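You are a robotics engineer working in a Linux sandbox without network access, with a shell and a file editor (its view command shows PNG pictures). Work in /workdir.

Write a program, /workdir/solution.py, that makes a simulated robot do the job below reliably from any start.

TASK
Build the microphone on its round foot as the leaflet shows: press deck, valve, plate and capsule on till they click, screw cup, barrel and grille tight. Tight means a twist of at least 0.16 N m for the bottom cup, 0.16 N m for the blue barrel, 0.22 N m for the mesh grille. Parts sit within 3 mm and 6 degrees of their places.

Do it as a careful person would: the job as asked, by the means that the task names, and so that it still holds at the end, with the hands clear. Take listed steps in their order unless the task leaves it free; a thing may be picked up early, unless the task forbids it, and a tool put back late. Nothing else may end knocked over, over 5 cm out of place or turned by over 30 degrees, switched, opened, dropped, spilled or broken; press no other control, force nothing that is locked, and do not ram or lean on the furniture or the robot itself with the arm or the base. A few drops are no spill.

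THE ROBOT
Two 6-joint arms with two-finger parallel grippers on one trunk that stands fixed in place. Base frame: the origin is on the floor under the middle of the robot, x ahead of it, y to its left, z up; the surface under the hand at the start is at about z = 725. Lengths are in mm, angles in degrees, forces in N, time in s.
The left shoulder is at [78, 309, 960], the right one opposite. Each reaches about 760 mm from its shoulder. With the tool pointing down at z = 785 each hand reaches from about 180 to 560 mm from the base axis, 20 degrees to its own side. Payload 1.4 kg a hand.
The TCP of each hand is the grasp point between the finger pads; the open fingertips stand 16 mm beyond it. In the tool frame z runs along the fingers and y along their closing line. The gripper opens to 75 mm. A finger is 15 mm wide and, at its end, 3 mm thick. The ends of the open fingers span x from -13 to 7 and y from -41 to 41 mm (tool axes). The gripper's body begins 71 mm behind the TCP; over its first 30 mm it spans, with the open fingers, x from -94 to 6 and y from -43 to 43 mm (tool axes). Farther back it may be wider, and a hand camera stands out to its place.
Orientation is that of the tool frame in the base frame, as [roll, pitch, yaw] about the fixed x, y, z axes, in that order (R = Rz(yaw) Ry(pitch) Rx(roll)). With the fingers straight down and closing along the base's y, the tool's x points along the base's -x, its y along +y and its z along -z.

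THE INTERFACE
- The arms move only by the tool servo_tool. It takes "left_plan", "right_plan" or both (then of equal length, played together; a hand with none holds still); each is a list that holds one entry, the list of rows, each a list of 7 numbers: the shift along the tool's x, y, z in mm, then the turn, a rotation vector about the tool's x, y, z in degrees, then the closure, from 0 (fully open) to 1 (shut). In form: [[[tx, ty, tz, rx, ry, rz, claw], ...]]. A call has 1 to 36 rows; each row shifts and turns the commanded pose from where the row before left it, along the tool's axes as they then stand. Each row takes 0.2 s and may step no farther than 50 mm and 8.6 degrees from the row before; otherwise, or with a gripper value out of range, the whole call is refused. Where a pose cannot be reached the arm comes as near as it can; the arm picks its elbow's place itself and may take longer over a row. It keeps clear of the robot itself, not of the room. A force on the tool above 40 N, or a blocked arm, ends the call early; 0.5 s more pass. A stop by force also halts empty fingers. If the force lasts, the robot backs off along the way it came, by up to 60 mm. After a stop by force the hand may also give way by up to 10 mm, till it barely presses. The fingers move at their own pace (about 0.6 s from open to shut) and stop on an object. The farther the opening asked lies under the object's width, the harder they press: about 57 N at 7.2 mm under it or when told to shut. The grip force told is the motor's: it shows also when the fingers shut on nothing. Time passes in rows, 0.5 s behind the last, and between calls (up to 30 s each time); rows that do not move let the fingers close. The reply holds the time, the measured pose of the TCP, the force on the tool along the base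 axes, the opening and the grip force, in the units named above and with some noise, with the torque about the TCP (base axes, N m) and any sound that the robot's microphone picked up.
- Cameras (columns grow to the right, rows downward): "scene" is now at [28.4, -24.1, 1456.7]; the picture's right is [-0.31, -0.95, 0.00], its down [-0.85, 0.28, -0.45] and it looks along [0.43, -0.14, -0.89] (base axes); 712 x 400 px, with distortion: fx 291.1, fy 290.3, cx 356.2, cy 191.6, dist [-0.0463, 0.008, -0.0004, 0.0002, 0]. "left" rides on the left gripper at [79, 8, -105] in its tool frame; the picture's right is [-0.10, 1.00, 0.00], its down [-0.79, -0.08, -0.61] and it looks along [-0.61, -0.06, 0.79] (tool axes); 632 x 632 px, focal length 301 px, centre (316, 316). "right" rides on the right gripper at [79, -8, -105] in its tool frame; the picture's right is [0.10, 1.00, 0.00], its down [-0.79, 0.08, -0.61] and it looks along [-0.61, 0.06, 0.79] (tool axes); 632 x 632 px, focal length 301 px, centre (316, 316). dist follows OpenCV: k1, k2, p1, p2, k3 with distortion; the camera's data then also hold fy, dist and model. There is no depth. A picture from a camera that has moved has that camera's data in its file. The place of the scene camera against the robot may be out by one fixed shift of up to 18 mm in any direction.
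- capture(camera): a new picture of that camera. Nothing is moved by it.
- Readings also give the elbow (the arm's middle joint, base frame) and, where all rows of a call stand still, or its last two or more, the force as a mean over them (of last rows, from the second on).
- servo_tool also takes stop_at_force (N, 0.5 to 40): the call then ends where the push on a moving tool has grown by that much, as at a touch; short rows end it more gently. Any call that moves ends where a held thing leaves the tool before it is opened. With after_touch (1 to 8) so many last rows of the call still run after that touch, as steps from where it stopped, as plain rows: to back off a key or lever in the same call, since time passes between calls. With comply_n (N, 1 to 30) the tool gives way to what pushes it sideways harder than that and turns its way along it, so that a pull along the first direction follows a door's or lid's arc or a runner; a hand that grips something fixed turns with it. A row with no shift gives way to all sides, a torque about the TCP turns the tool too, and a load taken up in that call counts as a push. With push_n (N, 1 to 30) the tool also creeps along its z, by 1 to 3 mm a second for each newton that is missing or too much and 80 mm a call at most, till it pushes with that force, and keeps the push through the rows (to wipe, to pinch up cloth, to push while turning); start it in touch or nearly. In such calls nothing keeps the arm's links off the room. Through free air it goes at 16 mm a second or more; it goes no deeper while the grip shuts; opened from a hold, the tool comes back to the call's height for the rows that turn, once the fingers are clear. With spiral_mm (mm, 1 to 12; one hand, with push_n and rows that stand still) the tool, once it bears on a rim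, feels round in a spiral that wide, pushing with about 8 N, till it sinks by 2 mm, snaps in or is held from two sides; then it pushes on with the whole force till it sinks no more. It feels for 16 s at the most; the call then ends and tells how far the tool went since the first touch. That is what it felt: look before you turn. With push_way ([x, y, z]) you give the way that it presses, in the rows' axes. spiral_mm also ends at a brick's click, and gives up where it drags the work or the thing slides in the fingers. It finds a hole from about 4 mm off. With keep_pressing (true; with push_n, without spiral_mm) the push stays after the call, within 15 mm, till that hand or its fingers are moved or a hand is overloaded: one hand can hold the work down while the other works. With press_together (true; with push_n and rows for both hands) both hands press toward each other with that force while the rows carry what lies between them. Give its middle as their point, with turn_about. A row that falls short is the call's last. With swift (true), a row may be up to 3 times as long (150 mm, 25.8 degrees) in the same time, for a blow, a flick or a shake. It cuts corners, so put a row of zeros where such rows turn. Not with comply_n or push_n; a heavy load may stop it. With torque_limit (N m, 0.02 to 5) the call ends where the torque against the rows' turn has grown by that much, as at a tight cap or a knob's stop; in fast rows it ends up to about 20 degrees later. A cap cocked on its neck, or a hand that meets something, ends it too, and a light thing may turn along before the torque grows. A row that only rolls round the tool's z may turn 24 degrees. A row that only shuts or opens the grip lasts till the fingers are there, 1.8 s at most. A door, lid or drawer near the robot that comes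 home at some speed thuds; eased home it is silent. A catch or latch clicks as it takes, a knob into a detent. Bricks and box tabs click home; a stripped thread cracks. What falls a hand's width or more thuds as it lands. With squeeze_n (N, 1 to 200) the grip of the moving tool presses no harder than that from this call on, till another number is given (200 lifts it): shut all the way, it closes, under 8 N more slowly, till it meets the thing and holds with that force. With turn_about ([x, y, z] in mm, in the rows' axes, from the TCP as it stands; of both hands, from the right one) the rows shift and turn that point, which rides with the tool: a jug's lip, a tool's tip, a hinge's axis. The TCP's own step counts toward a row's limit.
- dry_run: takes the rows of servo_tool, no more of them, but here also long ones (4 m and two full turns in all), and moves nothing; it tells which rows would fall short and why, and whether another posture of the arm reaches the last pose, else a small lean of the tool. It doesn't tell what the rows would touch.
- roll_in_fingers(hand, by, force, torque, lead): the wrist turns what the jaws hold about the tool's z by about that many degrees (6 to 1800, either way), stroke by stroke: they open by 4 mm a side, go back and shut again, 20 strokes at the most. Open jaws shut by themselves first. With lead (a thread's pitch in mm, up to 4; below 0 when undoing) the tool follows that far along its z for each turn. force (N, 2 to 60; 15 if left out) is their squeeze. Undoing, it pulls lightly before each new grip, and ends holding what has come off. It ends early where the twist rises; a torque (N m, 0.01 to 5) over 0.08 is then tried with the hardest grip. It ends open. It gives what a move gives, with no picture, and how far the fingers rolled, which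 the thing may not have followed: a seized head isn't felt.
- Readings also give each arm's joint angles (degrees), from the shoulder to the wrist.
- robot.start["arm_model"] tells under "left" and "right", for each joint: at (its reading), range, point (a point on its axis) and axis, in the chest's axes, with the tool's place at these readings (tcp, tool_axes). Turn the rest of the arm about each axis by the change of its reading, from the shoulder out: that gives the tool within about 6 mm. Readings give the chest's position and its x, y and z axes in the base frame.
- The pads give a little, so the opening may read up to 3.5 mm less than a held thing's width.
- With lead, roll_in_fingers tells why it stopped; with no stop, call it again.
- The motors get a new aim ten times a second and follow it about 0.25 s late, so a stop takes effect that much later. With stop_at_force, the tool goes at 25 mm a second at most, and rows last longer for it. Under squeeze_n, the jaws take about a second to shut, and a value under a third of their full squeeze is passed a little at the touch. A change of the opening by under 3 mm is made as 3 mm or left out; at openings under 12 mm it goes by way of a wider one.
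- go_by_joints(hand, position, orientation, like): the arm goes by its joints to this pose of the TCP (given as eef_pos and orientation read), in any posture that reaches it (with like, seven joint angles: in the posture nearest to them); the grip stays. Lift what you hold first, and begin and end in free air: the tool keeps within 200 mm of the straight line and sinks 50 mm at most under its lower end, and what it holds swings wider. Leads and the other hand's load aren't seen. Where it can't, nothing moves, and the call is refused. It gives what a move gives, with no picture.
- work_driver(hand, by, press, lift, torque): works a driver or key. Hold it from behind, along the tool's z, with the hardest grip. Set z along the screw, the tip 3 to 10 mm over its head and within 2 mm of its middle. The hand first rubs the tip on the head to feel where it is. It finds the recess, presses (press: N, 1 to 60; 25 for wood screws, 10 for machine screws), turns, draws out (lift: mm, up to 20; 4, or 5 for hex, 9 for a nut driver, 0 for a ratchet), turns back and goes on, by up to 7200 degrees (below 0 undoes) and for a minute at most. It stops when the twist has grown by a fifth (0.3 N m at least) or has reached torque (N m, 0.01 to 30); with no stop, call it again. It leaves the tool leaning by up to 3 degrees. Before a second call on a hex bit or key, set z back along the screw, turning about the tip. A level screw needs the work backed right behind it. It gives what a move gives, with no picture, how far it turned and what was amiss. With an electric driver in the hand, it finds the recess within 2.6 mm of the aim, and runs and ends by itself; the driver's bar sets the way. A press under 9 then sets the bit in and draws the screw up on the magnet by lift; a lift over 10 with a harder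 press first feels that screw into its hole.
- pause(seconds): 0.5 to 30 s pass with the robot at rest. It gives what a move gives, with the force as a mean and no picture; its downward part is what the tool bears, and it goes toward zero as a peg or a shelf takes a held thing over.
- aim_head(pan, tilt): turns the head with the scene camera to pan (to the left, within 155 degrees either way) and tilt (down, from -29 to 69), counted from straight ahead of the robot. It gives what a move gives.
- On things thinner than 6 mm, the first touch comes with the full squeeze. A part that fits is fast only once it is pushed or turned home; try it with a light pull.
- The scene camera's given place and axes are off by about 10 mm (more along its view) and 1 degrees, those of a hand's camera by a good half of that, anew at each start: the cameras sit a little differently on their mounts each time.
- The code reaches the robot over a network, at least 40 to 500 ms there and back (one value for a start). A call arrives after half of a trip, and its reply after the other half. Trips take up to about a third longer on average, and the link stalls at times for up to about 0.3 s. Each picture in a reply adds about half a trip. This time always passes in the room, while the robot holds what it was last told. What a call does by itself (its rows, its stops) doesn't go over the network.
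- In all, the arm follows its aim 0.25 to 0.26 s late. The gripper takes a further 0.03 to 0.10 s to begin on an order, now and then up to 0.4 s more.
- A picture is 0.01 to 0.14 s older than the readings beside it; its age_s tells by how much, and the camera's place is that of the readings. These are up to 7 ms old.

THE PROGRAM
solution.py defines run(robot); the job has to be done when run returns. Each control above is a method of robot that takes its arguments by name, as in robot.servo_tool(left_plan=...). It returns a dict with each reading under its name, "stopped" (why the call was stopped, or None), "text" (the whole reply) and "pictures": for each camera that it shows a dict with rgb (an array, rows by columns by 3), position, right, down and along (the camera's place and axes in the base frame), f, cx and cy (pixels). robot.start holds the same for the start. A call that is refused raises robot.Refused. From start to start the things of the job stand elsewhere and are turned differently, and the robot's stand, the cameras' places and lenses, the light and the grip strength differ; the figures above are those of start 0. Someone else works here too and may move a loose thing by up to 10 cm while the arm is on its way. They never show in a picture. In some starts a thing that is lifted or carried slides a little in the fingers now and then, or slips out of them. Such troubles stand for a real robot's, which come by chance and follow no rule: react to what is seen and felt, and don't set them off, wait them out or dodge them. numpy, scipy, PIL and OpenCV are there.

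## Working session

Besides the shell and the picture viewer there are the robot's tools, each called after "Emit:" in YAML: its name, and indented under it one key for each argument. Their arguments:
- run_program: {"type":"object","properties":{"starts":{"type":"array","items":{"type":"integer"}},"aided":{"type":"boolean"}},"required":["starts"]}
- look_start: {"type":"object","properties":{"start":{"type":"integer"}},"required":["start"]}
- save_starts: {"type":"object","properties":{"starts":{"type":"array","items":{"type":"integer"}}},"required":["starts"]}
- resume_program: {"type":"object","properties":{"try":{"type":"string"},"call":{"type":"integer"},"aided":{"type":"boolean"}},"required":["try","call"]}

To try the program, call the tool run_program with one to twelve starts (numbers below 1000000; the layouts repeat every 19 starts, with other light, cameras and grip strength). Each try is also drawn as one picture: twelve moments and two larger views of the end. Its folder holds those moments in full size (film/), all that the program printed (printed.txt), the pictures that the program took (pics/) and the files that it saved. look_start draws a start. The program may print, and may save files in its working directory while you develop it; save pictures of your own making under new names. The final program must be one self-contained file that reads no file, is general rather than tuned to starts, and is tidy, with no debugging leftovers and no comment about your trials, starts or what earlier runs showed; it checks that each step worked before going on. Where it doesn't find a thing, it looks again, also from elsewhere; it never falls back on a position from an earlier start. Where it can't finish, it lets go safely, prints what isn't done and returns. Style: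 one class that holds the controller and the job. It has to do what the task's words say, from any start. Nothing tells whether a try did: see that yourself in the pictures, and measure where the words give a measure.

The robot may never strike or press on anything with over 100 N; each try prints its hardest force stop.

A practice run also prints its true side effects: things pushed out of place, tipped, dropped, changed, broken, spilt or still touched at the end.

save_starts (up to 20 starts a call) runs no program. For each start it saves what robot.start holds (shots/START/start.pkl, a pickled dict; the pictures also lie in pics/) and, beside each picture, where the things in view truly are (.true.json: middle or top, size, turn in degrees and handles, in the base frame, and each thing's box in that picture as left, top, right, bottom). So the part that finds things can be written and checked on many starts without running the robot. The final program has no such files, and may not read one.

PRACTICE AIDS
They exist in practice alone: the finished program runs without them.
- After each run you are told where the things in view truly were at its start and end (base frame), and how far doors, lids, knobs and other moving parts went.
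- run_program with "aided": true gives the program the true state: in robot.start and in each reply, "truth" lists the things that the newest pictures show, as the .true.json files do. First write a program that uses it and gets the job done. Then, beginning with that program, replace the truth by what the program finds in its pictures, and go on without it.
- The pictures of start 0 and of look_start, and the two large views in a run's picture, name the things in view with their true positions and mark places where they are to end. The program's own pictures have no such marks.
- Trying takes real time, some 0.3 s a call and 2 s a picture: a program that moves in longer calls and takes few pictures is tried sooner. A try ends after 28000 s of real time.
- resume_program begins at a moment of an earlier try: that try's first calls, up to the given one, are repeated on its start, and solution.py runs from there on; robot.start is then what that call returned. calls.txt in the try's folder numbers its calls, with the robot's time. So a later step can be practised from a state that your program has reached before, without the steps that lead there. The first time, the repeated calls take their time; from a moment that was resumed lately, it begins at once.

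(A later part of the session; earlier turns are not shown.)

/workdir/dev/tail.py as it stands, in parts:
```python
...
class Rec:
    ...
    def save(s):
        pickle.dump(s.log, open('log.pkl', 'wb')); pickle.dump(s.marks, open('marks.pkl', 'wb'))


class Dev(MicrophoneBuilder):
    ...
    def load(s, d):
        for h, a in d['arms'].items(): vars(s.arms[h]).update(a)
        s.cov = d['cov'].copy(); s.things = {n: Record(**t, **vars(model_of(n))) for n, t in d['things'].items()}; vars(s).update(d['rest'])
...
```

Emit:
run_program:
  starts: [104,105,106,107,108,109,110,111,112,113,114,115]

```text
start 104: the program ran to its end; ended at 1786 s after 924 calls; force stops 0; side effects: none; picture: runs/025_start104/film.png
truly, at the start (base frame, mm): round microphone foot middle [574.0, -22.0, 761.0], turned -84.0 degrees; copper transformer middle [480.0, 210.0, 748.0], turned -90.0 degrees; green circuit card middle [411.0, 198.0, 767.0], turned -90.0 degrees; red trim ring middle [518.0, -231.0, 741.0], turned -31.0 degrees; yellow windscreen middle [309.0, -205.0, 752.0], turned -124.0 degrees; bottom cup middle [413.0, 96.0, 751.0], turned 2.0 degrees; valve deck middle [530.0, 156.0, 752.0], turned -135.0 degrees; slim glass valve middle [461.0, 92.0, 746.0], turned 103.0 degrees; blue barrel middle [317.0, 265.0, 753.0], turned -112.0 degrees; capsule plate middle [360.0, -8.0, 743.0], turned -100.0 degrees; gold capsule middle [458.0, -145.0, 745.0], turned 33.0 degrees; mesh grille middle [411.0, -209.0, 761.0], turned 66.0 degrees; microphone parts board middle [520.0, -30.0, 737.0], turned -90.0 degrees; red synth plug middle [400.0, -426.0, 744.0], turned 0.0 degrees; red synth plug middle [437.0, -426.0, 744.0], turned 0.0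 degrees; blue synth plug middle [474.0, -426.0, 744.0], turned 0.0 degrees
truly, at the end (base frame, mm): round microphone foot middle [285.0, -34.0, 749.0], turned -59.0 degrees; red trim ring middle [284.0, -34.0, 878.0], turned 15.0 degrees; yellow windscreen middle [284.0, -34.0, 931.0], turned -105.0 degrees; bottom cup middle [285.0, -34.0, 779.0], turned -87.0 degrees; blue barrel middle [285.0, -34.0, 837.0], turned -151.0 degrees; mesh grille middle [285.0, -34.0, 915.0], turned -179.0 degrees; red synth plug middle [400.0, -426.0, 744.0], turned 0.0 degrees; red synth plug middle [437.0, -426.0, 744.0], turned 0.0 degrees; blue synth plug middle [474.0, -426.0, 744.0], turned 0.0 degrees; teal t-shirt middle [503.0, 465.0, 760.0], its own corners (two of the hem, then the upper outer ends) [[423.0, 471.0, 727.0], [502.0, 491.0, 726.0], [521.0, 367.0, 726.0], [443.0, 538.0, 728.0]], the middle of its top edge [596.0, 413.0, 727.0], 18% lying open; red synth lead middle [419.0, -550.0, 740.0]; blue synth plug middle [511.0, -426.0, 744.0], turned 0.0 degrees; green synth plug middle [548.0, -426.0, 744.0], turned 0.0 degrees; blue synth lead middle [493.0, -550.0, 740.0]; wide lead board middle [530.0, -513.0, 731.0], turned 0.0 degrees; green synth plug middle [585.0, -426.0, 744.0], turned 0.0 degrees
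The microphone is built.

start 105: the program ran to its end; ended at 2208 s after 974 calls; force stops 0; side effects: none; picture: runs/025_start105/film.png
truly, at the start (base frame, mm): round microphone foot middle [566.0, -77.0, 761.0], turned -19.0 degrees; copper transformer middle [579.0, 57.0, 748.0], turned -61.0 degrees; green circuit card middle [461.0, 198.0, 767.0], turned -90.0 degrees; red trim ring middle [540.0, -283.0, 741.0], turned 83.0 degrees; yellow windscreen middle [430.0, -337.0, 764.0], turned 163.0 degrees; bottom cup middle [621.0, 150.0, 751.0], turned -85.0 degrees; valve deck middle [529.0, 123.0, 752.0], turned -125.0 degrees; slim glass valve middle [455.0, 153.0, 746.0], turned -41.0 degrees; blue barrel middle [369.0, 159.0, 753.0], turned 122.0 degrees; capsule plate middle [380.0, -44.0, 736.0], turned 109.0 degrees; gold capsule middle [448.0, -68.0, 745.0], turned 88.0 degrees; mesh grille middle [368.0, -202.0, 748.0], turned 124.0 degrees; red synth plug middle [450.0, -426.0, 744.0], turned 0.0 degrees; teal t-shirt middle [553.0, 465.0, 760.0], its own corners (two of the hem, then the upper outer ends) [[473.0, 471.0, 727.0], [552.0, 491.0, 726.0], [571.0, 367.0, 726.0], [493.0, 538.0, 728.0]], the middle of its top edge [646.0, 413.0, 727.0], 18% lying open; red synth plug middle [487.0, -426.0, 744.0], turned 0.0 degrees; blue synth plug middle [524.0, -426.0, 744.0], turned 0.0 degrees
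truly, at the end (base frame, mm): round microphone foot middle [266.0, -5.0, 749.0], turned 20.0 degrees; red trim ring middle [266.0, -6.0, 878.0], turned 137.0 degrees; yellow windscreen middle [265.0, -6.0, 931.0], turned -139.0 degrees; bottom cup middle [266.0, -5.0, 779.0], turned -132.0 degrees; blue barrel middle [266.0, -5.0, 837.0], turned 159.0 degrees; mesh grille middle [266.0, -5.0, 915.0], turned 10.0 degrees; red synth plug middle [450.0, -426.0, 744.0], turned 0.0 degrees; red synth plug middle [487.0, -426.0, 744.0], turned 0.0 degrees; blue synth plug middle [524.0, -426.0, 744.0], turned 0.0 degrees; red synth lead middle [469.0, -550.0, 740.0]; teal t-shirt middle [553.0, 465.0, 760.0], its own corners (two of the hem, then the upper outer ends) [[473.0, 471.0, 727.0], [552.0, 491.0, 726.0], [571.0, 367.0, 726.0], [493.0, 538.0, 728.0]], the middle of its top edge [646.0, 413.0, 727.0], 18% lying open; blue synth plug middle [561.0, -426.0, 744.0], turned 0.0 degrees; blue synth lead middle [543.0, -550.0, 740.0]; green synth plug middle [598.0, -426.0, 744.0], turned 0.0 degrees; wide lead board middle [580.0, -513.0, 731.0], turned 0.0 degrees; green synth plug middle [635.0, -426.0, 744.0], turned 0.0 degrees
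The microphone is built.

start 106: the program ran to its end; ended at 1805 s after 888 calls; force stops 0; side effects: none; picture: runs/025_start106/film.png
truly, at the start (base frame, mm): round microphone foot middle [569.0, -86.0, 761.0], turned -152.0 degrees; copper transformer middle [585.0, 151.0, 748.0], turned 75.0 degrees; green circuit card middle [411.0, 198.0, 767.0], turned -90.0 degrees; red trim ring middle [558.0, -270.0, 741.0], turned -152.0 degrees; yellow windscreen middle [312.0, -353.0, 752.0], turned -81.0 degrees; bottom cup middle [410.0, 125.0, 751.0], turned -90.0 degrees; valve deck middle [478.0, 170.0, 752.0], turned -25.0 degrees; slim glass valve middle [465.0, 82.0, 746.0], turned -155.0 degrees; blue barrel middle [341.0, 323.0, 748.0], turned 126.0 degrees; capsule plate middle [379.0, -138.0, 748.0], turned -63.0 degrees; gold capsule middle [320.0, -17.0, 733.0], turned 11.0 degrees; mesh grille middle [314.0, -226.0, 748.0], turned 152.0 degrees; microphone parts board middle [520.0, -30.0, 737.0], turned -90.0 degrees; red synth plug middle [400.0, -426.0, 744.0], turned 0.0 degrees; red synth plug middle [437.0, -426.0, 744.0], turned 0.0 degrees; blue synth plug middle [474.0, -426.0, 744.0], turned 0.0 degrees
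truly, at the end (base frame, mm): round microphone foot middle [282.0, -28.0, 749.0], turned -103.0 degrees; red trim ring middle [282.0, -28.0, 878.0], turned -98.0 degrees; yellow windscreen middle [282.0, -29.0, 931.0], turned -90.0 degrees; bottom cup middle [282.0, -28.0, 779.0], turned -106.0 degrees; blue barrel middle [282.0, -28.0, 837.0], turned 70.0 degrees; mesh grille middle [282.0, -28.0, 915.0], turned 139.0 degrees; red synth plug middle [400.0, -426.0, 744.0], turned 0.0 degrees; red synth plug middle [437.0, -426.0, 744.0], turned 0.0 degrees; blue synth plug middle [474.0, -426.0, 744.0], turned 0.0 degrees; teal t-shirt middle [503.0, 465.0, 760.0], its own corners (two of the hem, then the upper outer ends) [[423.0, 471.0, 727.0], [502.0, 491.0, 726.0], [521.0, 367.0, 726.0], [443.0, 538.0, 728.0]], the middle of its top edge [596.0, 413.0, 727.0], 18% lying open; red synth lead middle [419.0, -550.0, 740.0]; blue synth plug middle [511.0, -426.0, 744.0], turned 0.0 degrees; green synth plug middle [548.0, -426.0, 744.0], turned 0.0 degrees; blue synth lead middle [493.0, -550.0, 740.0]; wide lead board middle [530.0, -513.0, 731.0], turned 0.0 degrees; green synth plug middle [585.0, -426.0, 744.0], turned 0.0 degrees
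The microphone is built.

start 107: the program ran to its end; ended at 1792 s after 836 calls; force stops 0; side effects: none; picture: runs/025_start107/film.png
truly, at the start (base frame, mm): round microphone foot middle [611.0, 7.0, 761.0], turned 70.0 degrees; copper transformer middle [628.0, 131.0, 748.0], turned -49.0 degrees; green circuit card middle [461.0, 198.0, 767.0], turned -90.0 degrees; yellow windscreen middle [460.0, -335.0, 764.0], turned -90.0 degrees; bottom cup middle [460.0, 125.0, 751.0], turned -90.0 degrees; valve deck middle [550.0, 208.0, 752.0], turned -114.0 degrees; slim glass valve middle [455.0, 58.0, 761.0], turned -90.0 degrees; blue barrel middle [364.0, 221.0, 748.0], turned 105.0 degrees; capsule plate middle [485.0, -164.0, 748.0], turned -178.0 degrees; gold capsule middle [414.0, 31.0, 740.0], turned -93.0 degrees; mesh grille middle [331.0, -186.0, 749.0], turned -108.0 degrees; teal t-shirt middle [553.0, 465.0, 760.0], its own corners (two of the hem, then the upper outer ends) [[473.0, 471.0, 727.0], [552.0, 491.0, 726.0], [571.0, 367.0, 726.0], [493.0, 538.0, 728.0]], the middle of its top edge [646.0, 413.0, 727.0], 18% lying open; microphone parts board middle [570.0, -30.0, 737.0], turned -90.0 degrees; red synth plug middle [450.0, -426.0, 744.0], turned 0.0 degrees; red synth plug middle [487.0, -426.0, 744.0], turned 0.0 degrees
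truly, at the end (base frame, mm): round microphone foot middle [283.0, -27.0, 749.0], turned 35.0 degrees; red trim ring middle [282.0, -27.0, 878.0], turned -63.0 degrees; yellow windscreen middle [282.0, -26.0, 931.0], turned -39.0 degrees; bottom cup middle [283.0, -27.0, 779.0], turned -100.0 degrees; blue barrel middle [283.0, -27.0, 837.0], turned 162.0 degrees; mesh grille middle [283.0, -27.0, 915.0], turned -130.0 degrees; red synth plug middle [450.0, -426.0, 744.0], turned 0.0 degrees; red synth plug middle [487.0, -426.0, 744.0], turned 0.0 degrees; blue synth plug middle [524.0, -426.0, 744.0], turned 0.0 degrees; red synth lead middle [469.0, -550.0, 740.0]; teal t-shirt middle [553.0, 465.0, 760.0], its own corners (two of the hem, then the upper outer ends) [[473.0, 471.0, 727.0], [552.0, 491.0, 726.0], [571.0, 367.0, 726.0], [493.0, 538.0, 728.0]], the middle of its top edge [646.0, 413.0, 727.0], 18% lying open; blue synth plug middle [561.0, -426.0, 744.0], turned 0.0 degrees; blue synth lead middle [543.0, -550.0, 740.0]; green synth plug middle [598.0, -426.0, 744.0], turned 0.0 degrees; wide lead board middle [580.0, -513.0, 731.0], turned 0.0 degrees; green synth plug middle [635.0, -426.0, 744.0], turned 0.0 degrees
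The microphone is built.

start 108: the program ran to its end; ended at 1586 s after 860 calls; force stops 0; side effects: none; picture: runs/025_start108/film.png
truly, at the start (base frame, mm): round microphone foot middle [579.0, 31.0, 761.0], turned 153.0 degrees; copper transformer middle [520.0, 205.0, 748.0], turned -59.0 degrees; green circuit card middle [409.0, 205.0, 767.0], turned -90.0 degrees; red trim ring middle [564.0, -217.0, 741.0], turned 91.0 degrees; yellow windscreen middle [325.0, -334.0, 752.0], turned 135.0 degrees; bottom cup middle [408.0, 132.0, 751.0], turned -90.0 degrees; valve deck middle [483.0, 146.0, 752.0], turned -90.0 degrees; slim glass valve middle [565.0, 174.0, 746.0], turned -25.0 degrees; blue barrel middle [311.0, 221.0, 748.0], turned 16.0 degrees; capsule plate middle [447.0, -48.0, 748.0], turned -148.0 degrees; gold capsule middle [515.0, -132.0, 745.0], turned -30.0 degrees; mesh grille middle [321.0, -214.0, 749.0], turned 95.0 degrees; microphone parts board middle [516.0, -24.0, 737.0], turned -90.0 degrees; red synth plug middle [400.0, -426.0, 744.0], turned 0.0 degrees; red synth plug middle [437.0, -426.0, 744.0], turned 0.0 degrees; blue synth plug middle [474.0, -426.0, 744.0], turned 0.0 degrees
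truly, at the end (base frame, mm): round microphone foot middle [285.0, -25.0, 749.0], turned 111.0 degrees; red trim ring middle [285.0, -26.0, 878.0], turned 132.0 degrees; yellow windscreen middle [285.0, -26.0, 931.0], turned -146.0 degrees; bottom cup middle [285.0, -25.0, 779.0], turned -92.0 degrees; blue barrel middle [285.0, -25.0, 837.0], turned 50.0 degrees; mesh grille middle [285.0, -25.0, 915.0], turned -2.0 degrees; red synth plug middle [400.0, -426.0, 744.0], turned 0.0 degrees; red synth plug middle [437.0, -426.0, 744.0], turned 0.0 degrees; blue synth plug middle [474.0, -426.0, 744.0], turned 0.0 degrees; teal t-shirt middle [503.0, 465.0, 760.0], its own corners (two of the hem, then the upper outer ends) [[423.0, 471.0, 727.0], [502.0, 491.0, 726.0], [521.0, 367.0, 726.0], [443.0, 538.0, 728.0]], the middle of its top edge [596.0, 413.0, 727.0], 18% lying open; red synth lead middle [419.0, -550.0, 740.0]; blue synth plug middle [511.0, -426.0, 744.0], turned 0.0 degrees; green synth plug middle [548.0, -426.0, 744.0], turned 0.0 degrees; blue synth lead middle [493.0, -550.0, 740.0]; wide lead board middle [530.0, -513.0, 731.0], turned 0.0 degrees; green synth plug middle [585.0, -426.0, 744.0], turned 0.0 degrees
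The microphone is built.

start 109: the program ran to its end; ended at 1784 s after 968 calls; force stops 0; side effects: none; picture: runs/025_start109/film.png
truly, at the start (base frame, mm): round microphone foot middle [526.0, -74.0, 761.0], turned 18.0 degrees; copper transformer middle [581.0, 185.0, 748.0], turned 120.0 degrees; green circuit card middle [411.0, 198.0, 767.0], turned -90.0 degrees; red trim ring middle [520.0, -276.0, 741.0], turned -51.0 degrees; yellow windscreen middle [333.0, -204.0, 752.0], turned 27.0 degrees; bottom cup middle [453.0, 201.0, 751.0], turned 6.0 degrees; valve deck middle [470.0, 115.0, 752.0], turned -7.0 degrees; slim glass valve middle [540.0, 78.0, 746.0], turned 52.0 degrees; blue barrel middle [306.0, 180.0, 748.0], turned 123.0 degrees; capsule plate middle [342.0, -81.0, 736.0], turned 166.0 degrees; gold capsule middle [397.0, -13.0, 745.0], turned -176.0 degrees; mesh grille middle [332.0, -340.0, 748.0], turned -27.0 degrees; microphone parts board middle [520.0, -30.0, 737.0], turned -90.0 degrees; red synth plug middle [400.0, -426.0, 744.0], turned 0.0 degrees; red synth plug middle [437.0, -426.0, 744.0], turned 0.0 degrees; blue synth plug middle [474.0, -426.0, 744.0], turned 0.0 degrees
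truly, at the end (base frame, mm): round microphone foot middle [268.0, -24.0, 749.0], turned 64.0 degrees; red trim ring middle [267.0, -25.0, 878.0], turned -1.0 degrees; yellow windscreen middle [267.0, -25.0, 931.0], turned 66.0 degrees; bottom cup middle [268.0, -24.0, 779.0], turned -31.0 degrees; blue barrel middle [268.0, -24.0, 837.0], turned -1.0 degrees; mesh grille middle [268.0, -24.0, 915.0], turned 149.0 degrees; red synth plug middle [400.0, -426.0, 744.0], turned 0.0 degrees; red synth plug middle [437.0, -426.0, 744.0], turned 0.0 degrees; blue synth plug middle [474.0, -426.0, 744.0], turned 0.0 degrees; teal t-shirt middle [503.0, 465.0, 760.0], its own corners (two of the hem, then the upper outer ends) [[423.0, 471.0, 727.0], [502.0, 491.0, 726.0], [521.0, 367.0, 726.0], [443.0, 538.0, 728.0]], the middle of its top edge [596.0, 413.0, 727.0], 18% lying open; red synth lead middle [419.0, -550.0, 740.0]; blue synth plug middle [511.0, -426.0, 744.0], turned 0.0 degrees; green synth plug middle [548.0, -426.0, 744.0], turned 0.0 degrees; blue synth lead middle [493.0, -550.0, 740.0]; wide lead board middle [530.0, -513.0, 731.0], turned 0.0 degrees; green synth plug middle [585.0, -426.0, 744.0], turned 0.0 degrees
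Trouble: the grille doesn't lie right in the fingers.
The microphone is built.

start 110: the program ran to its end; ended at 1763 s after 927 calls; force stops 0; side effects: none; picture: runs/025_start110/film.png
truly, at the start (base frame, mm): round microphone foot middle [530.0, -46.0, 761.0], turned -106.0 degrees; copper transformer middle [480.0, 210.0, 748.0], turned -90.0 degrees; green circuit card middle [411.0, 198.0, 767.0], turned -90.0 degrees; red trim ring middle [549.0, -240.0, 741.0], turned -73.0 degrees; yellow windscreen middle [352.0, -308.0, 760.0], turned -71.0 degrees; bottom cup middle [461.0, 158.0, 751.0], turned -95.0 degrees; valve deck middle [472.0, 75.0, 752.0], turned -12.0 degrees; slim glass valve middle [558.0, 81.0, 746.0], turned 70.0 degrees; blue barrel middle [302.0, 232.0, 749.0], turned -137.0 degrees; capsule plate middle [413.0, -164.0, 749.0], turned 101.0 degrees; gold capsule middle [381.0, -40.0, 744.0], turned -50.0 degrees; mesh grille middle [330.0, -216.0, 748.0], turned 178.0 degrees; red synth plug middle [400.0, -426.0, 744.0], turned 0.0 degrees; red synth plug middle [437.0, -426.0, 744.0], turned 0.0 degrees; teal t-shirt middle [503.0, 465.0, 760.0], its own corners (two of the hem, then the upper outer ends) [[423.0, 471.0, 727.0], [502.0, 491.0, 726.0], [521.0, 367.0, 726.0], [443.0, 538.0, 728.0]], the middle of its top edge [596.0, 413.0, 727.0], 18% lying open; blue synth plug middle [474.0, -426.0, 744.0], turned 0.0 degrees
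truly, at the end (base frame, mm): round microphone foot middle [280.0, -39.0, 749.0], turned -74.0 degrees; red trim ring middle [280.0, -39.0, 878.0], turned -39.0 degrees; yellow windscreen middle [280.0, -39.0, 931.0], turned 93.0 degrees; bottom cup middle [280.0, -39.0, 779.0], turned -53.0 degrees; blue barrel middle [280.0, -39.0, 837.0], turned -117.0 degrees; mesh grille middle [280.0, -39.0, 915.0], turned 125.0 degrees; red synth plug middle [400.0, -426.0, 744.0], turned 0.0 degrees; red synth plug middle [437.0, -426.0, 744.0], turned 0.0 degrees; blue synth plug middle [474.0, -426.0, 744.0], turned 0.0 degrees; teal t-shirt middle [503.0, 465.0, 760.0], its own corners (two of the hem, then the upper outer ends) [[423.0, 471.0, 727.0], [502.0, 491.0, 726.0], [521.0, 367.0, 726.0], [443.0, 538.0, 728.0]], the middle of its top edge [596.0, 413.0, 727.0], 18% lying open; red synth lead middle [419.0, -550.0, 740.0]; blue synth plug middle [511.0, -426.0, 744.0], turned 0.0 degrees; green synth plug middle [548.0, -426.0, 744.0], turned 0.0 degrees; blue synth lead middle [493.0, -550.0, 740.0]; wide lead board middle [530.0, -513.0, 731.0], turned 0.0 degrees; green synth plug middle [585.0, -426.0, 744.0], turned 0.0 degrees
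The microphone is built.

start 111: the program ran to its end; ended at 1819 s after 913 calls; force stops 0; side effects: none; picture: runs/025_start111/film.png
truly, at the start (base frame, mm): round microphone foot middle [558.0, -59.0, 761.0], turned 142.0 degrees; copper transformer middle [633.0, 133.0, 748.0], turned -33.0 degrees; green circuit card middle [461.0, 198.0, 767.0], turned -90.0 degrees; red trim ring middle [570.0, -232.0, 741.0], turned 112.0 degrees; yellow windscreen middle [390.0, -237.0, 758.0], turned -31.0 degrees; bottom cup middle [475.0, 148.0, 751.0], turned 2.0 degrees; valve deck middle [570.0, 208.0, 752.0], turned 171.0 degrees; slim glass valve middle [575.0, 80.0, 746.0], turned 149.0 degrees; blue barrel middle [358.0, 274.0, 748.0], turned 158.0 degrees; capsule plate middle [389.0, -84.0, 736.0], turned -22.0 degrees; gold capsule middle [428.0, -8.0, 745.0], turned -165.0 degrees; mesh grille middle [363.0, -354.0, 748.0], turned 108.0 degrees; teal t-shirt middle [553.0, 465.0, 760.0], its own corners (two of the hem, then the upper outer ends) [[473.0, 471.0, 727.0], [552.0, 491.0, 726.0], [571.0, 367.0, 726.0], [493.0, 538.0, 728.0]], the middle of its top edge [646.0, 413.0, 727.0], 18% lying open; red synth plug middle [450.0, -426.0, 744.0], turned 0.0 degrees; red synth plug middle [487.0, -426.0, 744.0], turned 0.0 degrees; microphone parts board middle [570.0, -30.0, 737.0], turned -90.0 degrees
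truly, at the end (base frame, mm): round microphone foot middle [276.0, -25.0, 749.0], turned -177.0 degrees; red trim ring middle [275.0, -26.0, 878.0], turned 103.0 degrees; yellow windscreen middle [275.0, -26.0, 931.0], turned 22.0 degrees; bottom cup middle [276.0, -25.0, 779.0], turned -26.0 degrees; blue barrel middle [276.0, -25.0, 837.0], turned 128.0 degrees; mesh grille middle [276.0, -25.0, 915.0], turned 151.0 degrees; red synth plug middle [450.0, -426.0, 744.0], turned 0.0 degrees; red synth plug middle [487.0, -426.0, 744.0], turned 0.0 degrees; blue synth plug middle [524.0, -426.0, 744.0], turned 0.0 degrees; red synth lead middle [469.0, -550.0, 740.0]; teal t-shirt middle [553.0, 465.0, 760.0], its own corners (two of the hem, then the upper outer ends) [[473.0, 471.0, 727.0], [552.0, 491.0, 726.0], [571.0, 367.0, 726.0], [493.0, 538.0, 728.0]], the middle of its top edge [646.0, 413.0, 727.0], 18% lying open; blue synth plug middle [561.0, -426.0, 744.0], turned 0.0 degrees; green synth plug middle [598.0, -426.0, 744.0], turned 0.0 degrees; blue synth lead middle [543.0, -550.0, 740.0]; wide lead board middle [580.0, -513.0, 731.0], turned 0.0 degrees; green synth plug middle [635.0, -426.0, 744.0], turned 0.0 degrees
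Trouble: the card isn't between the fingers.
The microphone is built.

start 112: the program ran to its end; ended at 1746 s after 820 calls; force stops 0; side effects: none; picture: runs/025_start112/film.png
truly, at the start (base frame, mm): round microphone foot middle [572.0, -3.0, 761.0], turned -144.0 degrees; copper transformer middle [534.0, 199.0, 748.0], turned 33.0 degrees; green circuit card middle [411.0, 198.0, 767.0], turned -90.0 degrees; red trim ring middle [570.0, -237.0, 741.0], turned -83.0 degrees; yellow windscreen middle [347.0, -331.0, 759.0], turned -23.0 degrees; bottom cup middle [410.0, 125.0, 751.0], turned -90.0 degrees; valve deck middle [512.0, 121.0, 752.0], turned 89.0 degrees; slim glass valve middle [399.0, 89.0, 746.0], turned 95.0 degrees; blue barrel middle [381.0, 282.0, 760.0], turned 70.0 degrees; capsule plate middle [325.0, 27.0, 736.0], turned -132.0 degrees; gold capsule middle [447.0, -178.0, 745.0], turned 26.0 degrees; mesh grille middle [323.0, -235.0, 748.0], turned -43.0 degrees; microphone parts board middle [520.0, -30.0, 737.0], turned -90.0 degrees; red synth plug middle [400.0, -426.0, 744.0], turned 0.0 degrees; red synth plug middle [437.0, -426.0, 744.0], turned 0.0 degrees; blue synth plug middle [474.0, -426.0, 744.0], turned 0.0 degrees
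truly, at the end (base frame, mm): round microphone foot middle [288.0, -16.0, 749.0], turned -111.0 degrees; red trim ring middle [288.0, -16.0, 878.0], turned -129.0 degrees; yellow windscreen middle [287.0, -16.0, 931.0], turned -81.0 degrees; bottom cup middle [288.0, -16.0, 779.0], turned -57.0 degrees; blue barrel middle [288.0, -16.0, 837.0], turned -171.0 degrees; mesh grille middle [288.0, -16.0, 915.0], turned -34.0 degrees; red synth plug middle [400.0, -426.0, 744.0], turned 0.0 degrees; red synth plug middle [437.0, -426.0, 744.0], turned 0.0 degrees; blue synth plug middle [474.0, -426.0, 744.0], turned 0.0 degrees; teal t-shirt middle [503.0, 465.0, 760.0], its own corners (two of the hem, then the upper outer ends) [[423.0, 471.0, 727.0], [502.0, 491.0, 726.0], [521.0, 367.0, 726.0], [443.0, 538.0, 728.0]], the middle of its top edge [596.0, 413.0, 727.0], 18% lying open; blue synth plug middle [511.0, -426.0, 744.0], turned 0.0 degrees; red synth lead middle [419.0, -550.0, 740.0]; green synth plug middle [548.0, -426.0, 744.0], turned 0.0 degrees; blue synth lead middle [493.0, -550.0, 740.0]; wide lead board middle [530.0, -513.0, 731.0], turned 0.0 degrees; green synth plug middle [585.0, -426.0, 744.0], turned 0.0 degrees
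The microphone is built.

start 113: the program ran to its end; ended at 1745 s after 951 calls; force stops 0; side effects: none; picture: runs/025_start113/film.png
truly, at the start (base frame, mm): round microphone foot middle [581.0, -109.0, 761.0], turned 156.0 degrees; copper transformer middle [520.0, 139.0, 748.0], turned -11.0 degrees; green circuit card middle [461.0, 148.0, 767.0], turned -90.0 degrees; red trim ring middle [569.0, -282.0, 741.0], turned 83.0 degrees; yellow windscreen middle [379.0, -383.0, 752.0], turned -20.0 degrees; bottom cup middle [460.0, 75.0, 751.0], turned -90.0 degrees; valve deck middle [554.0, 69.0, 752.0], turned 13.0 degrees; slim glass valve middle [515.0, 0.0, 746.0], turned 106.0 degrees; blue barrel middle [435.0, 247.0, 760.0], turned -6.0 degrees; capsule plate middle [375.0, -69.0, 736.0], turned -43.0 degrees; gold capsule middle [382.0, -169.0, 733.0], turned 28.0 degrees; mesh grille middle [418.0, -295.0, 760.0], turned 124.0 degrees; teal t-shirt middle [553.0, 415.0, 760.0], its own corners (two of the hem, then the upper outer ends) [[473.0, 421.0, 727.0], [552.0, 441.0, 726.0], [571.0, 317.0, 726.0], [493.0, 488.0, 728.0]], the middle of its top edge [646.0, 363.0, 727.0], 18% lying open; red synth plug middle [450.0, -476.0, 744.0], turned 0.0 degrees; red synth plug middle [487.0, -476.0, 744.0], turned 0.0 degrees; blue synth plug middle [524.0, -476.0, 744.0], turned 0.0 degrees
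truly, at the end (base frame, mm): round microphone foot middle [265.0, -6.0, 749.0], turned -145.0 degrees; red trim ring middle [264.0, -7.0, 878.0], turned 131.0 degrees; yellow windscreen middle [264.0, -7.0, 931.0], turned 46.0 degrees; bottom cup middle [265.0, -6.0, 779.0], turned -108.0 degrees; blue barrel middle [265.0, -6.0, 837.0], turned -104.0 degrees; mesh grille middle [265.0, -6.0, 915.0], turned -65.0 degrees; red synth plug middle [450.0, -476.0, 744.0], turned 0.0 degrees; red synth plug middle [487.0, -476.0, 744.0], turned 0.0 degrees; teal t-shirt middle [553.0, 415.0, 760.0], its own corners (two of the hem, then the upper outer ends) [[473.0, 421.0, 727.0], [552.0, 441.0, 726.0], [571.0, 317.0, 726.0], [493.0, 488.0, 728.0]], the middle of its top edge [646.0, 363.0, 727.0], 18% lying open; blue synth plug middle [524.0, -476.0, 744.0], turned 0.0 degrees; blue synth plug middle [561.0, -476.0, 744.0], turned 0.0 degrees; red synth lead middle [469.0, -600.0, 740.0]; green synth plug middle [598.0, -476.0, 744.0], turned 0.0 degrees; blue synth lead middle [543.0, -600.0, 740.0]; wide lead board middle [580.0, -563.0, 731.0], turned 0.0 degrees; green synth plug middle [635.0, -476.0, 744.0], turned 0.0 degrees
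Trouble: the foot has slipped out of the fingers.
The microphone is built.

start 114: the program ran to its end; ended at 1921 s after 901 calls; force stops 0; side effects: none; picture: runs/025_start114/film.png
truly, at the start (base frame, mm): round microphone foot middle [587.0, 15.0, 761.0], turned 109.0 degrees; copper transformer middle [575.0, 206.0, 748.0], turned -156.0 degrees; green circuit card middle [411.0, 198.0, 767.0], turned -90.0 degrees; red trim ring middle [491.0, -331.0, 741.0], turned -9.0 degrees; yellow windscreen middle [317.0, -329.0, 752.0], turned 78.0 degrees; bottom cup middle [456.0, 195.0, 751.0], turned -91.0 degrees; valve deck middle [472.0, 75.0, 752.0], turned -8.0 degrees; slim glass valve middle [533.0, 149.0, 746.0], turned 127.0 degrees; blue barrel middle [306.0, 177.0, 748.0], turned 4.0 degrees; capsule plate middle [478.0, -167.0, 748.0], turned -105.0 degrees; gold capsule middle [323.0, -13.0, 733.0], turned 161.0 degrees; mesh grille middle [379.0, -227.0, 761.0], turned 10.0 degrees; teal t-shirt middle [503.0, 465.0, 760.0], its own corners (two of the hem, then the upper outer ends) [[423.0, 471.0, 727.0], [502.0, 491.0, 726.0], [521.0, 367.0, 726.0], [443.0, 538.0, 728.0]], the middle of its top edge [596.0, 413.0, 727.0], 18% lying open; red synth plug middle [400.0, -426.0, 744.0], turned 0.0 degrees; red synth plug middle [437.0, -426.0, 744.0], turned 0.0 degrees; blue synth plug middle [474.0, -426.0, 744.0], turned 0.0 degrees
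truly, at the end (base frame, mm): round microphone foot middle [286.0, -23.0, 749.0], turned 65.0 degrees; red trim ring middle [285.0, -24.0, 878.0], turned 45.0 degrees; yellow windscreen middle [285.0, -23.0, 931.0], turned 168.0 degrees; bottom cup middle [286.0, -23.0, 779.0], turned -100.0 degrees; blue barrel middle [286.0, -23.0, 837.0], turned -146.0 degrees; mesh grille middle [286.0, -23.0, 915.0], turned 47.0 degrees; red synth plug middle [400.0, -426.0, 744.0], turned 0.0 degrees; red synth plug middle [437.0, -426.0, 744.0], turned 0.0 degrees; blue synth plug middle [474.0, -426.0, 744.0], turned 0.0 degrees; teal t-shirt middle [503.0, 465.0, 760.0], its own corners (two of the hem, then the upper outer ends) [[423.0, 471.0, 727.0], [502.0, 491.0, 726.0], [521.0, 367.0, 726.0], [443.0, 538.0, 728.0]], the middle of its top edge [596.0, 413.0, 727.0], 18% lying open; red synth lead middle [419.0, -550.0, 740.0]; blue synth plug middle [511.0, -426.0, 744.0], turned 0.0 degrees; green synth plug middle [548.0, -426.0, 744.0], turned 0.0 degrees; blue synth lead middle [493.0, -550.0, 740.0]; wide lead board middle [530.0, -513.0, 731.0], turned 0.0 degrees; green synth plug middle [585.0, -426.0, 744.0], turned 0.0 degrees
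Trouble: the valve doesn't lie right in the fingers.
The microphone is built.

start 115: the program ran to its end; ended at 1728 s after 894 calls; force stops 0; side effects: none; picture: runs/025_start115/film.png
truly, at the start (base frame, mm): round microphone foot middle [576.0, -99.0, 761.0], turned 111.0 degrees; copper transformer middle [500.0, 199.0, 748.0], turned 48.0 degrees; green circuit card middle [461.0, 198.0, 767.0], turned -90.0 degrees; yellow windscreen middle [421.0, -327.0, 764.0], turned 8.0 degrees; bottom cup middle [460.0, 125.0, 751.0], turned -90.0 degrees; valve deck middle [561.0, 98.0, 752.0], turned 28.0 degrees; slim glass valve middle [586.0, 209.0, 746.0], turned 152.0 degrees; blue barrel middle [386.0, 249.0, 748.0], turned 102.0 degrees; capsule plate middle [371.0, -4.0, 736.0], turned 166.0 degrees; gold capsule middle [539.0, 10.0, 745.0], turned 11.0 degrees; mesh grille middle [386.0, -220.0, 754.0], turned -179.0 degrees; teal t-shirt middle [553.0, 465.0, 760.0], its own corners (two of the hem, then the upper outer ends) [[473.0, 471.0, 727.0], [552.0, 491.0, 726.0], [571.0, 367.0, 726.0], [493.0, 538.0, 728.0]], the middle of its top edge [646.0, 413.0, 727.0], 18% lying open; red synth plug middle [450.0, -426.0, 744.0], turned 0.0 degrees; microphone parts board middle [570.0, -30.0, 737.0], turned -90.0 degrees; red synth plug middle [487.0, -426.0, 744.0], turned 0.0 degrees; blue synth plug middle [524.0, -426.0, 744.0], turned 0.0 degrees
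truly, at the end (base frame, mm): round microphone foot middle [278.0, -29.0, 749.0], turned 148.0 degrees; red trim ring middle [278.0, -29.0, 878.0], turned -55.0 degrees; yellow windscreen middle [277.0, -30.0, 931.0], turned 63.0 degrees; bottom cup middle [278.0, -29.0, 779.0], turned -114.0 degrees; blue barrel middle [278.0, -29.0, 837.0], turned 87.0 degrees; mesh grille middle [278.0, -29.0, 915.0], turned 10.0 degrees; red synth plug middle [450.0, -426.0, 744.0], turned 0.0 degrees; red synth plug middle [487.0, -426.0, 744.0], turned 0.0 degrees; blue synth plug middle [524.0, -426.0, 744.0], turned 0.0 degrees; red synth lead middle [469.0, -550.0, 740.0]; teal t-shirt middle [553.0, 465.0, 760.0], its own corners (two of the hem, then the upper outer ends) [[473.0, 471.0, 727.0], [552.0, 491.0, 726.0], [571.0, 367.0, 726.0], [493.0, 538.0, 728.0]], the middle of its top edge [646.0, 413.0, 727.0], 18% lying open; blue synth plug middle [561.0, -426.0, 744.0], turned 0.0 degrees; blue synth lead middle [543.0, -550.0, 740.0]; green synth plug middle [598.0, -426.0, 744.0], turned 0.0 degrees; wide lead board middle [580.0, -513.0, 731.0], turned 0.0 degrees; green synth plug middle [635.0, -426.0, 744.0], turned 0.0 degrees
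Trouble: the windscreen doesn't lie right in the fingers.
The microphone is built.
```

```bash
cd /workdir && cp solution.py /tmp/solution_025.py && cat > /tmp/chk.py <<'E'
import glob,json,sys,cv2,numpy as np
from PIL import Image
FOOT={104:(285,-34),105:(266,-5),106:(282,-28),107:(283,-27),108:(285,-25),109:(268,-24),110:(280,-39),111:(276,-25),112:(288,-16),113:(265,-6),114:(286,-23),115:(278,-29)}
def crop(f,p,mm,out=300):
    j=json.load(open(f[:-3]+'json')); R=np.array([j['right'],j['down'],j['along']]); c=R@(np.array(p)-j['position']); u=R@(np.array(p)+[0,0,20]-j['position'])
    if c[2]<120 or c[2]>400: return None,0
    px=lambda c: c[:2]/c[2]*j['f']+316
    a,b=px(c),px(u)
    if np.abs(a-316).max()>270: return None,0
    d=(b-a)/np.linalg.norm(b-a); s=2*mm*j['f']/c[2]/out
    A=np.array([[-d[1],-d[0]],[d[0],-d[1]]])*s
    M=np.c_[A,a-A@[out/2,out/2]]
    ray=np.array(p)-j['position']
    return cv2.warpAffine(np.array(Image.open(f).convert('RGB')),M,(out,out),flags=cv2.INTER_CUBIC|cv2.WARP_INVERSE_MAP),abs(ray[2])/np.linalg.norm(ray)
rows=[[],[]]
for s,(x,y) in FOOT.items():
    fs=sorted([f for f in glob.glob(f'/workdir/runs/025_start{s}/pics/*.png') if 'scene' not in f],key=lambda f:int(f.split('/')[-1].split('_')[0]))
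    best=[[],[]]
    for f in fs[20:]:
        for k,(z,mm) in enumerate(((828,68),(905,58))):
            im,slope=crop(f,(x,y,z),mm)
            if im is None or slope>.5: continue
            h=cv2.cvtColor(im,cv2.COLOR_RGB2HSV)[40:170,90:210]
            n=(((h[...,0]>45)&(h[...,0]<85)&(h[...,1]>90)).sum() if k==0 else ((h[...,0]>14)&(h[...,0]<30)&(h[...,1]>150)&(h[...,2]<200)).sum())
            red=cv2.cvtColor(im,cv2.COLOR_RGB2HSV)[170:260,90:210]; red=(((red[...,0]<7)|(red[...,0]>172))&(red[...,1]>140)).sum()
            if n>(500 if k==0 else 400) and (k==0 or red>500 and n<7000): best[k].append((f,im,n))
    for k in (0,1):
        if best[k]:
            top=max(b[2] for b in best[k]); f,im,_=[b for b in best[k] if b[2]>.6*top][-1]
        else: f,im='none',np.zeros((300,300,3),np.uint8)
        im=np.ascontiguousarray(im); t=f"{s} {f.split('/')[-1][:5]}"; cv2.putText(im,t,(3,14),0,.5,(0,0,0),3); cv2.putText(im,t,(3,14),0,.5,(255,255,0),1); rows[k].append(im)
ims=rows[0]+rows[1]
Image.fromarray(np.vstack([np.hstack(ims[i:i+6]) for i in range(0,24,6)])).save('/tmp/a.png')
E
python /tmp/chk.py
```

```text
(no output)
```

View /workdir/runs/025_start113/film.png

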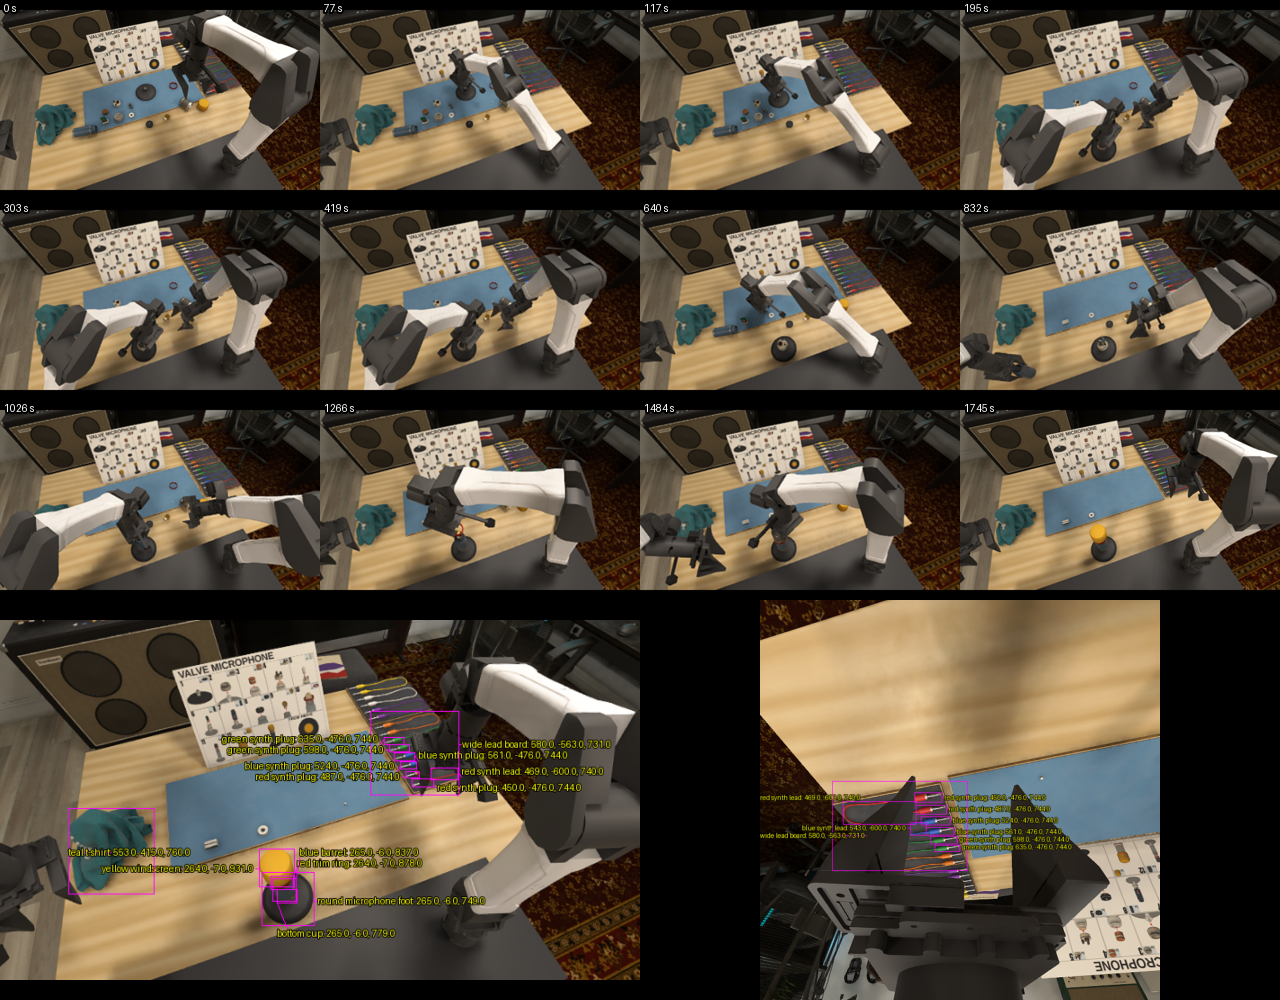

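View /tmp/a.png

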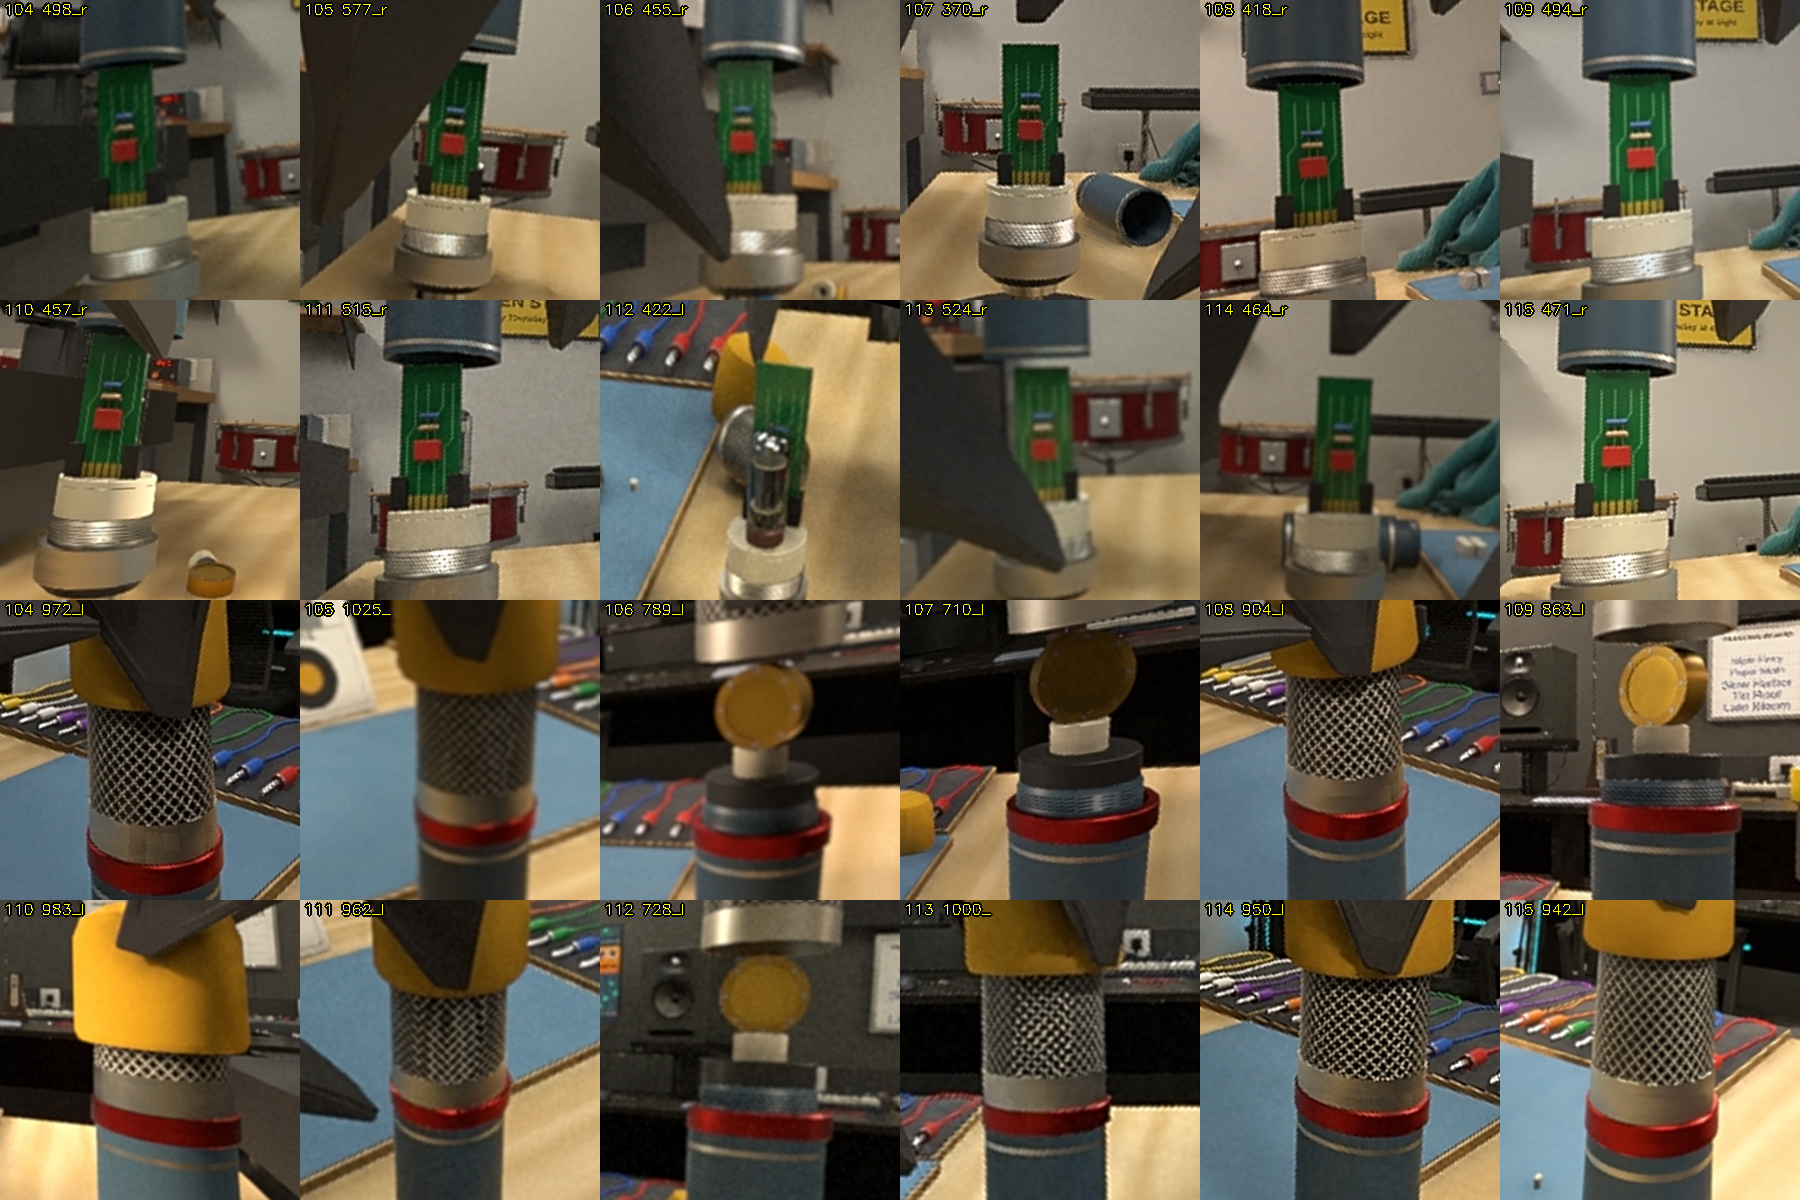

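```bash
cd /workdir && cmp solution.py /tmp/solution_025.py && echo same && wc solution.py && grep -nE "open\(|pickle|np\.load|imread|imwrite|truth|\.save\(" solution.py; grep -c "^class " solution.py; ls runs | tail -15
```

```text
same
  2147  14222 116671 solution.py
1
024_start97
024_start98
024_start99
025_start104
025_start105
025_start106
025_start107
025_start108
025_start109
025_start110
025_start111
025_start112
025_start113
025_start114
025_start115
```

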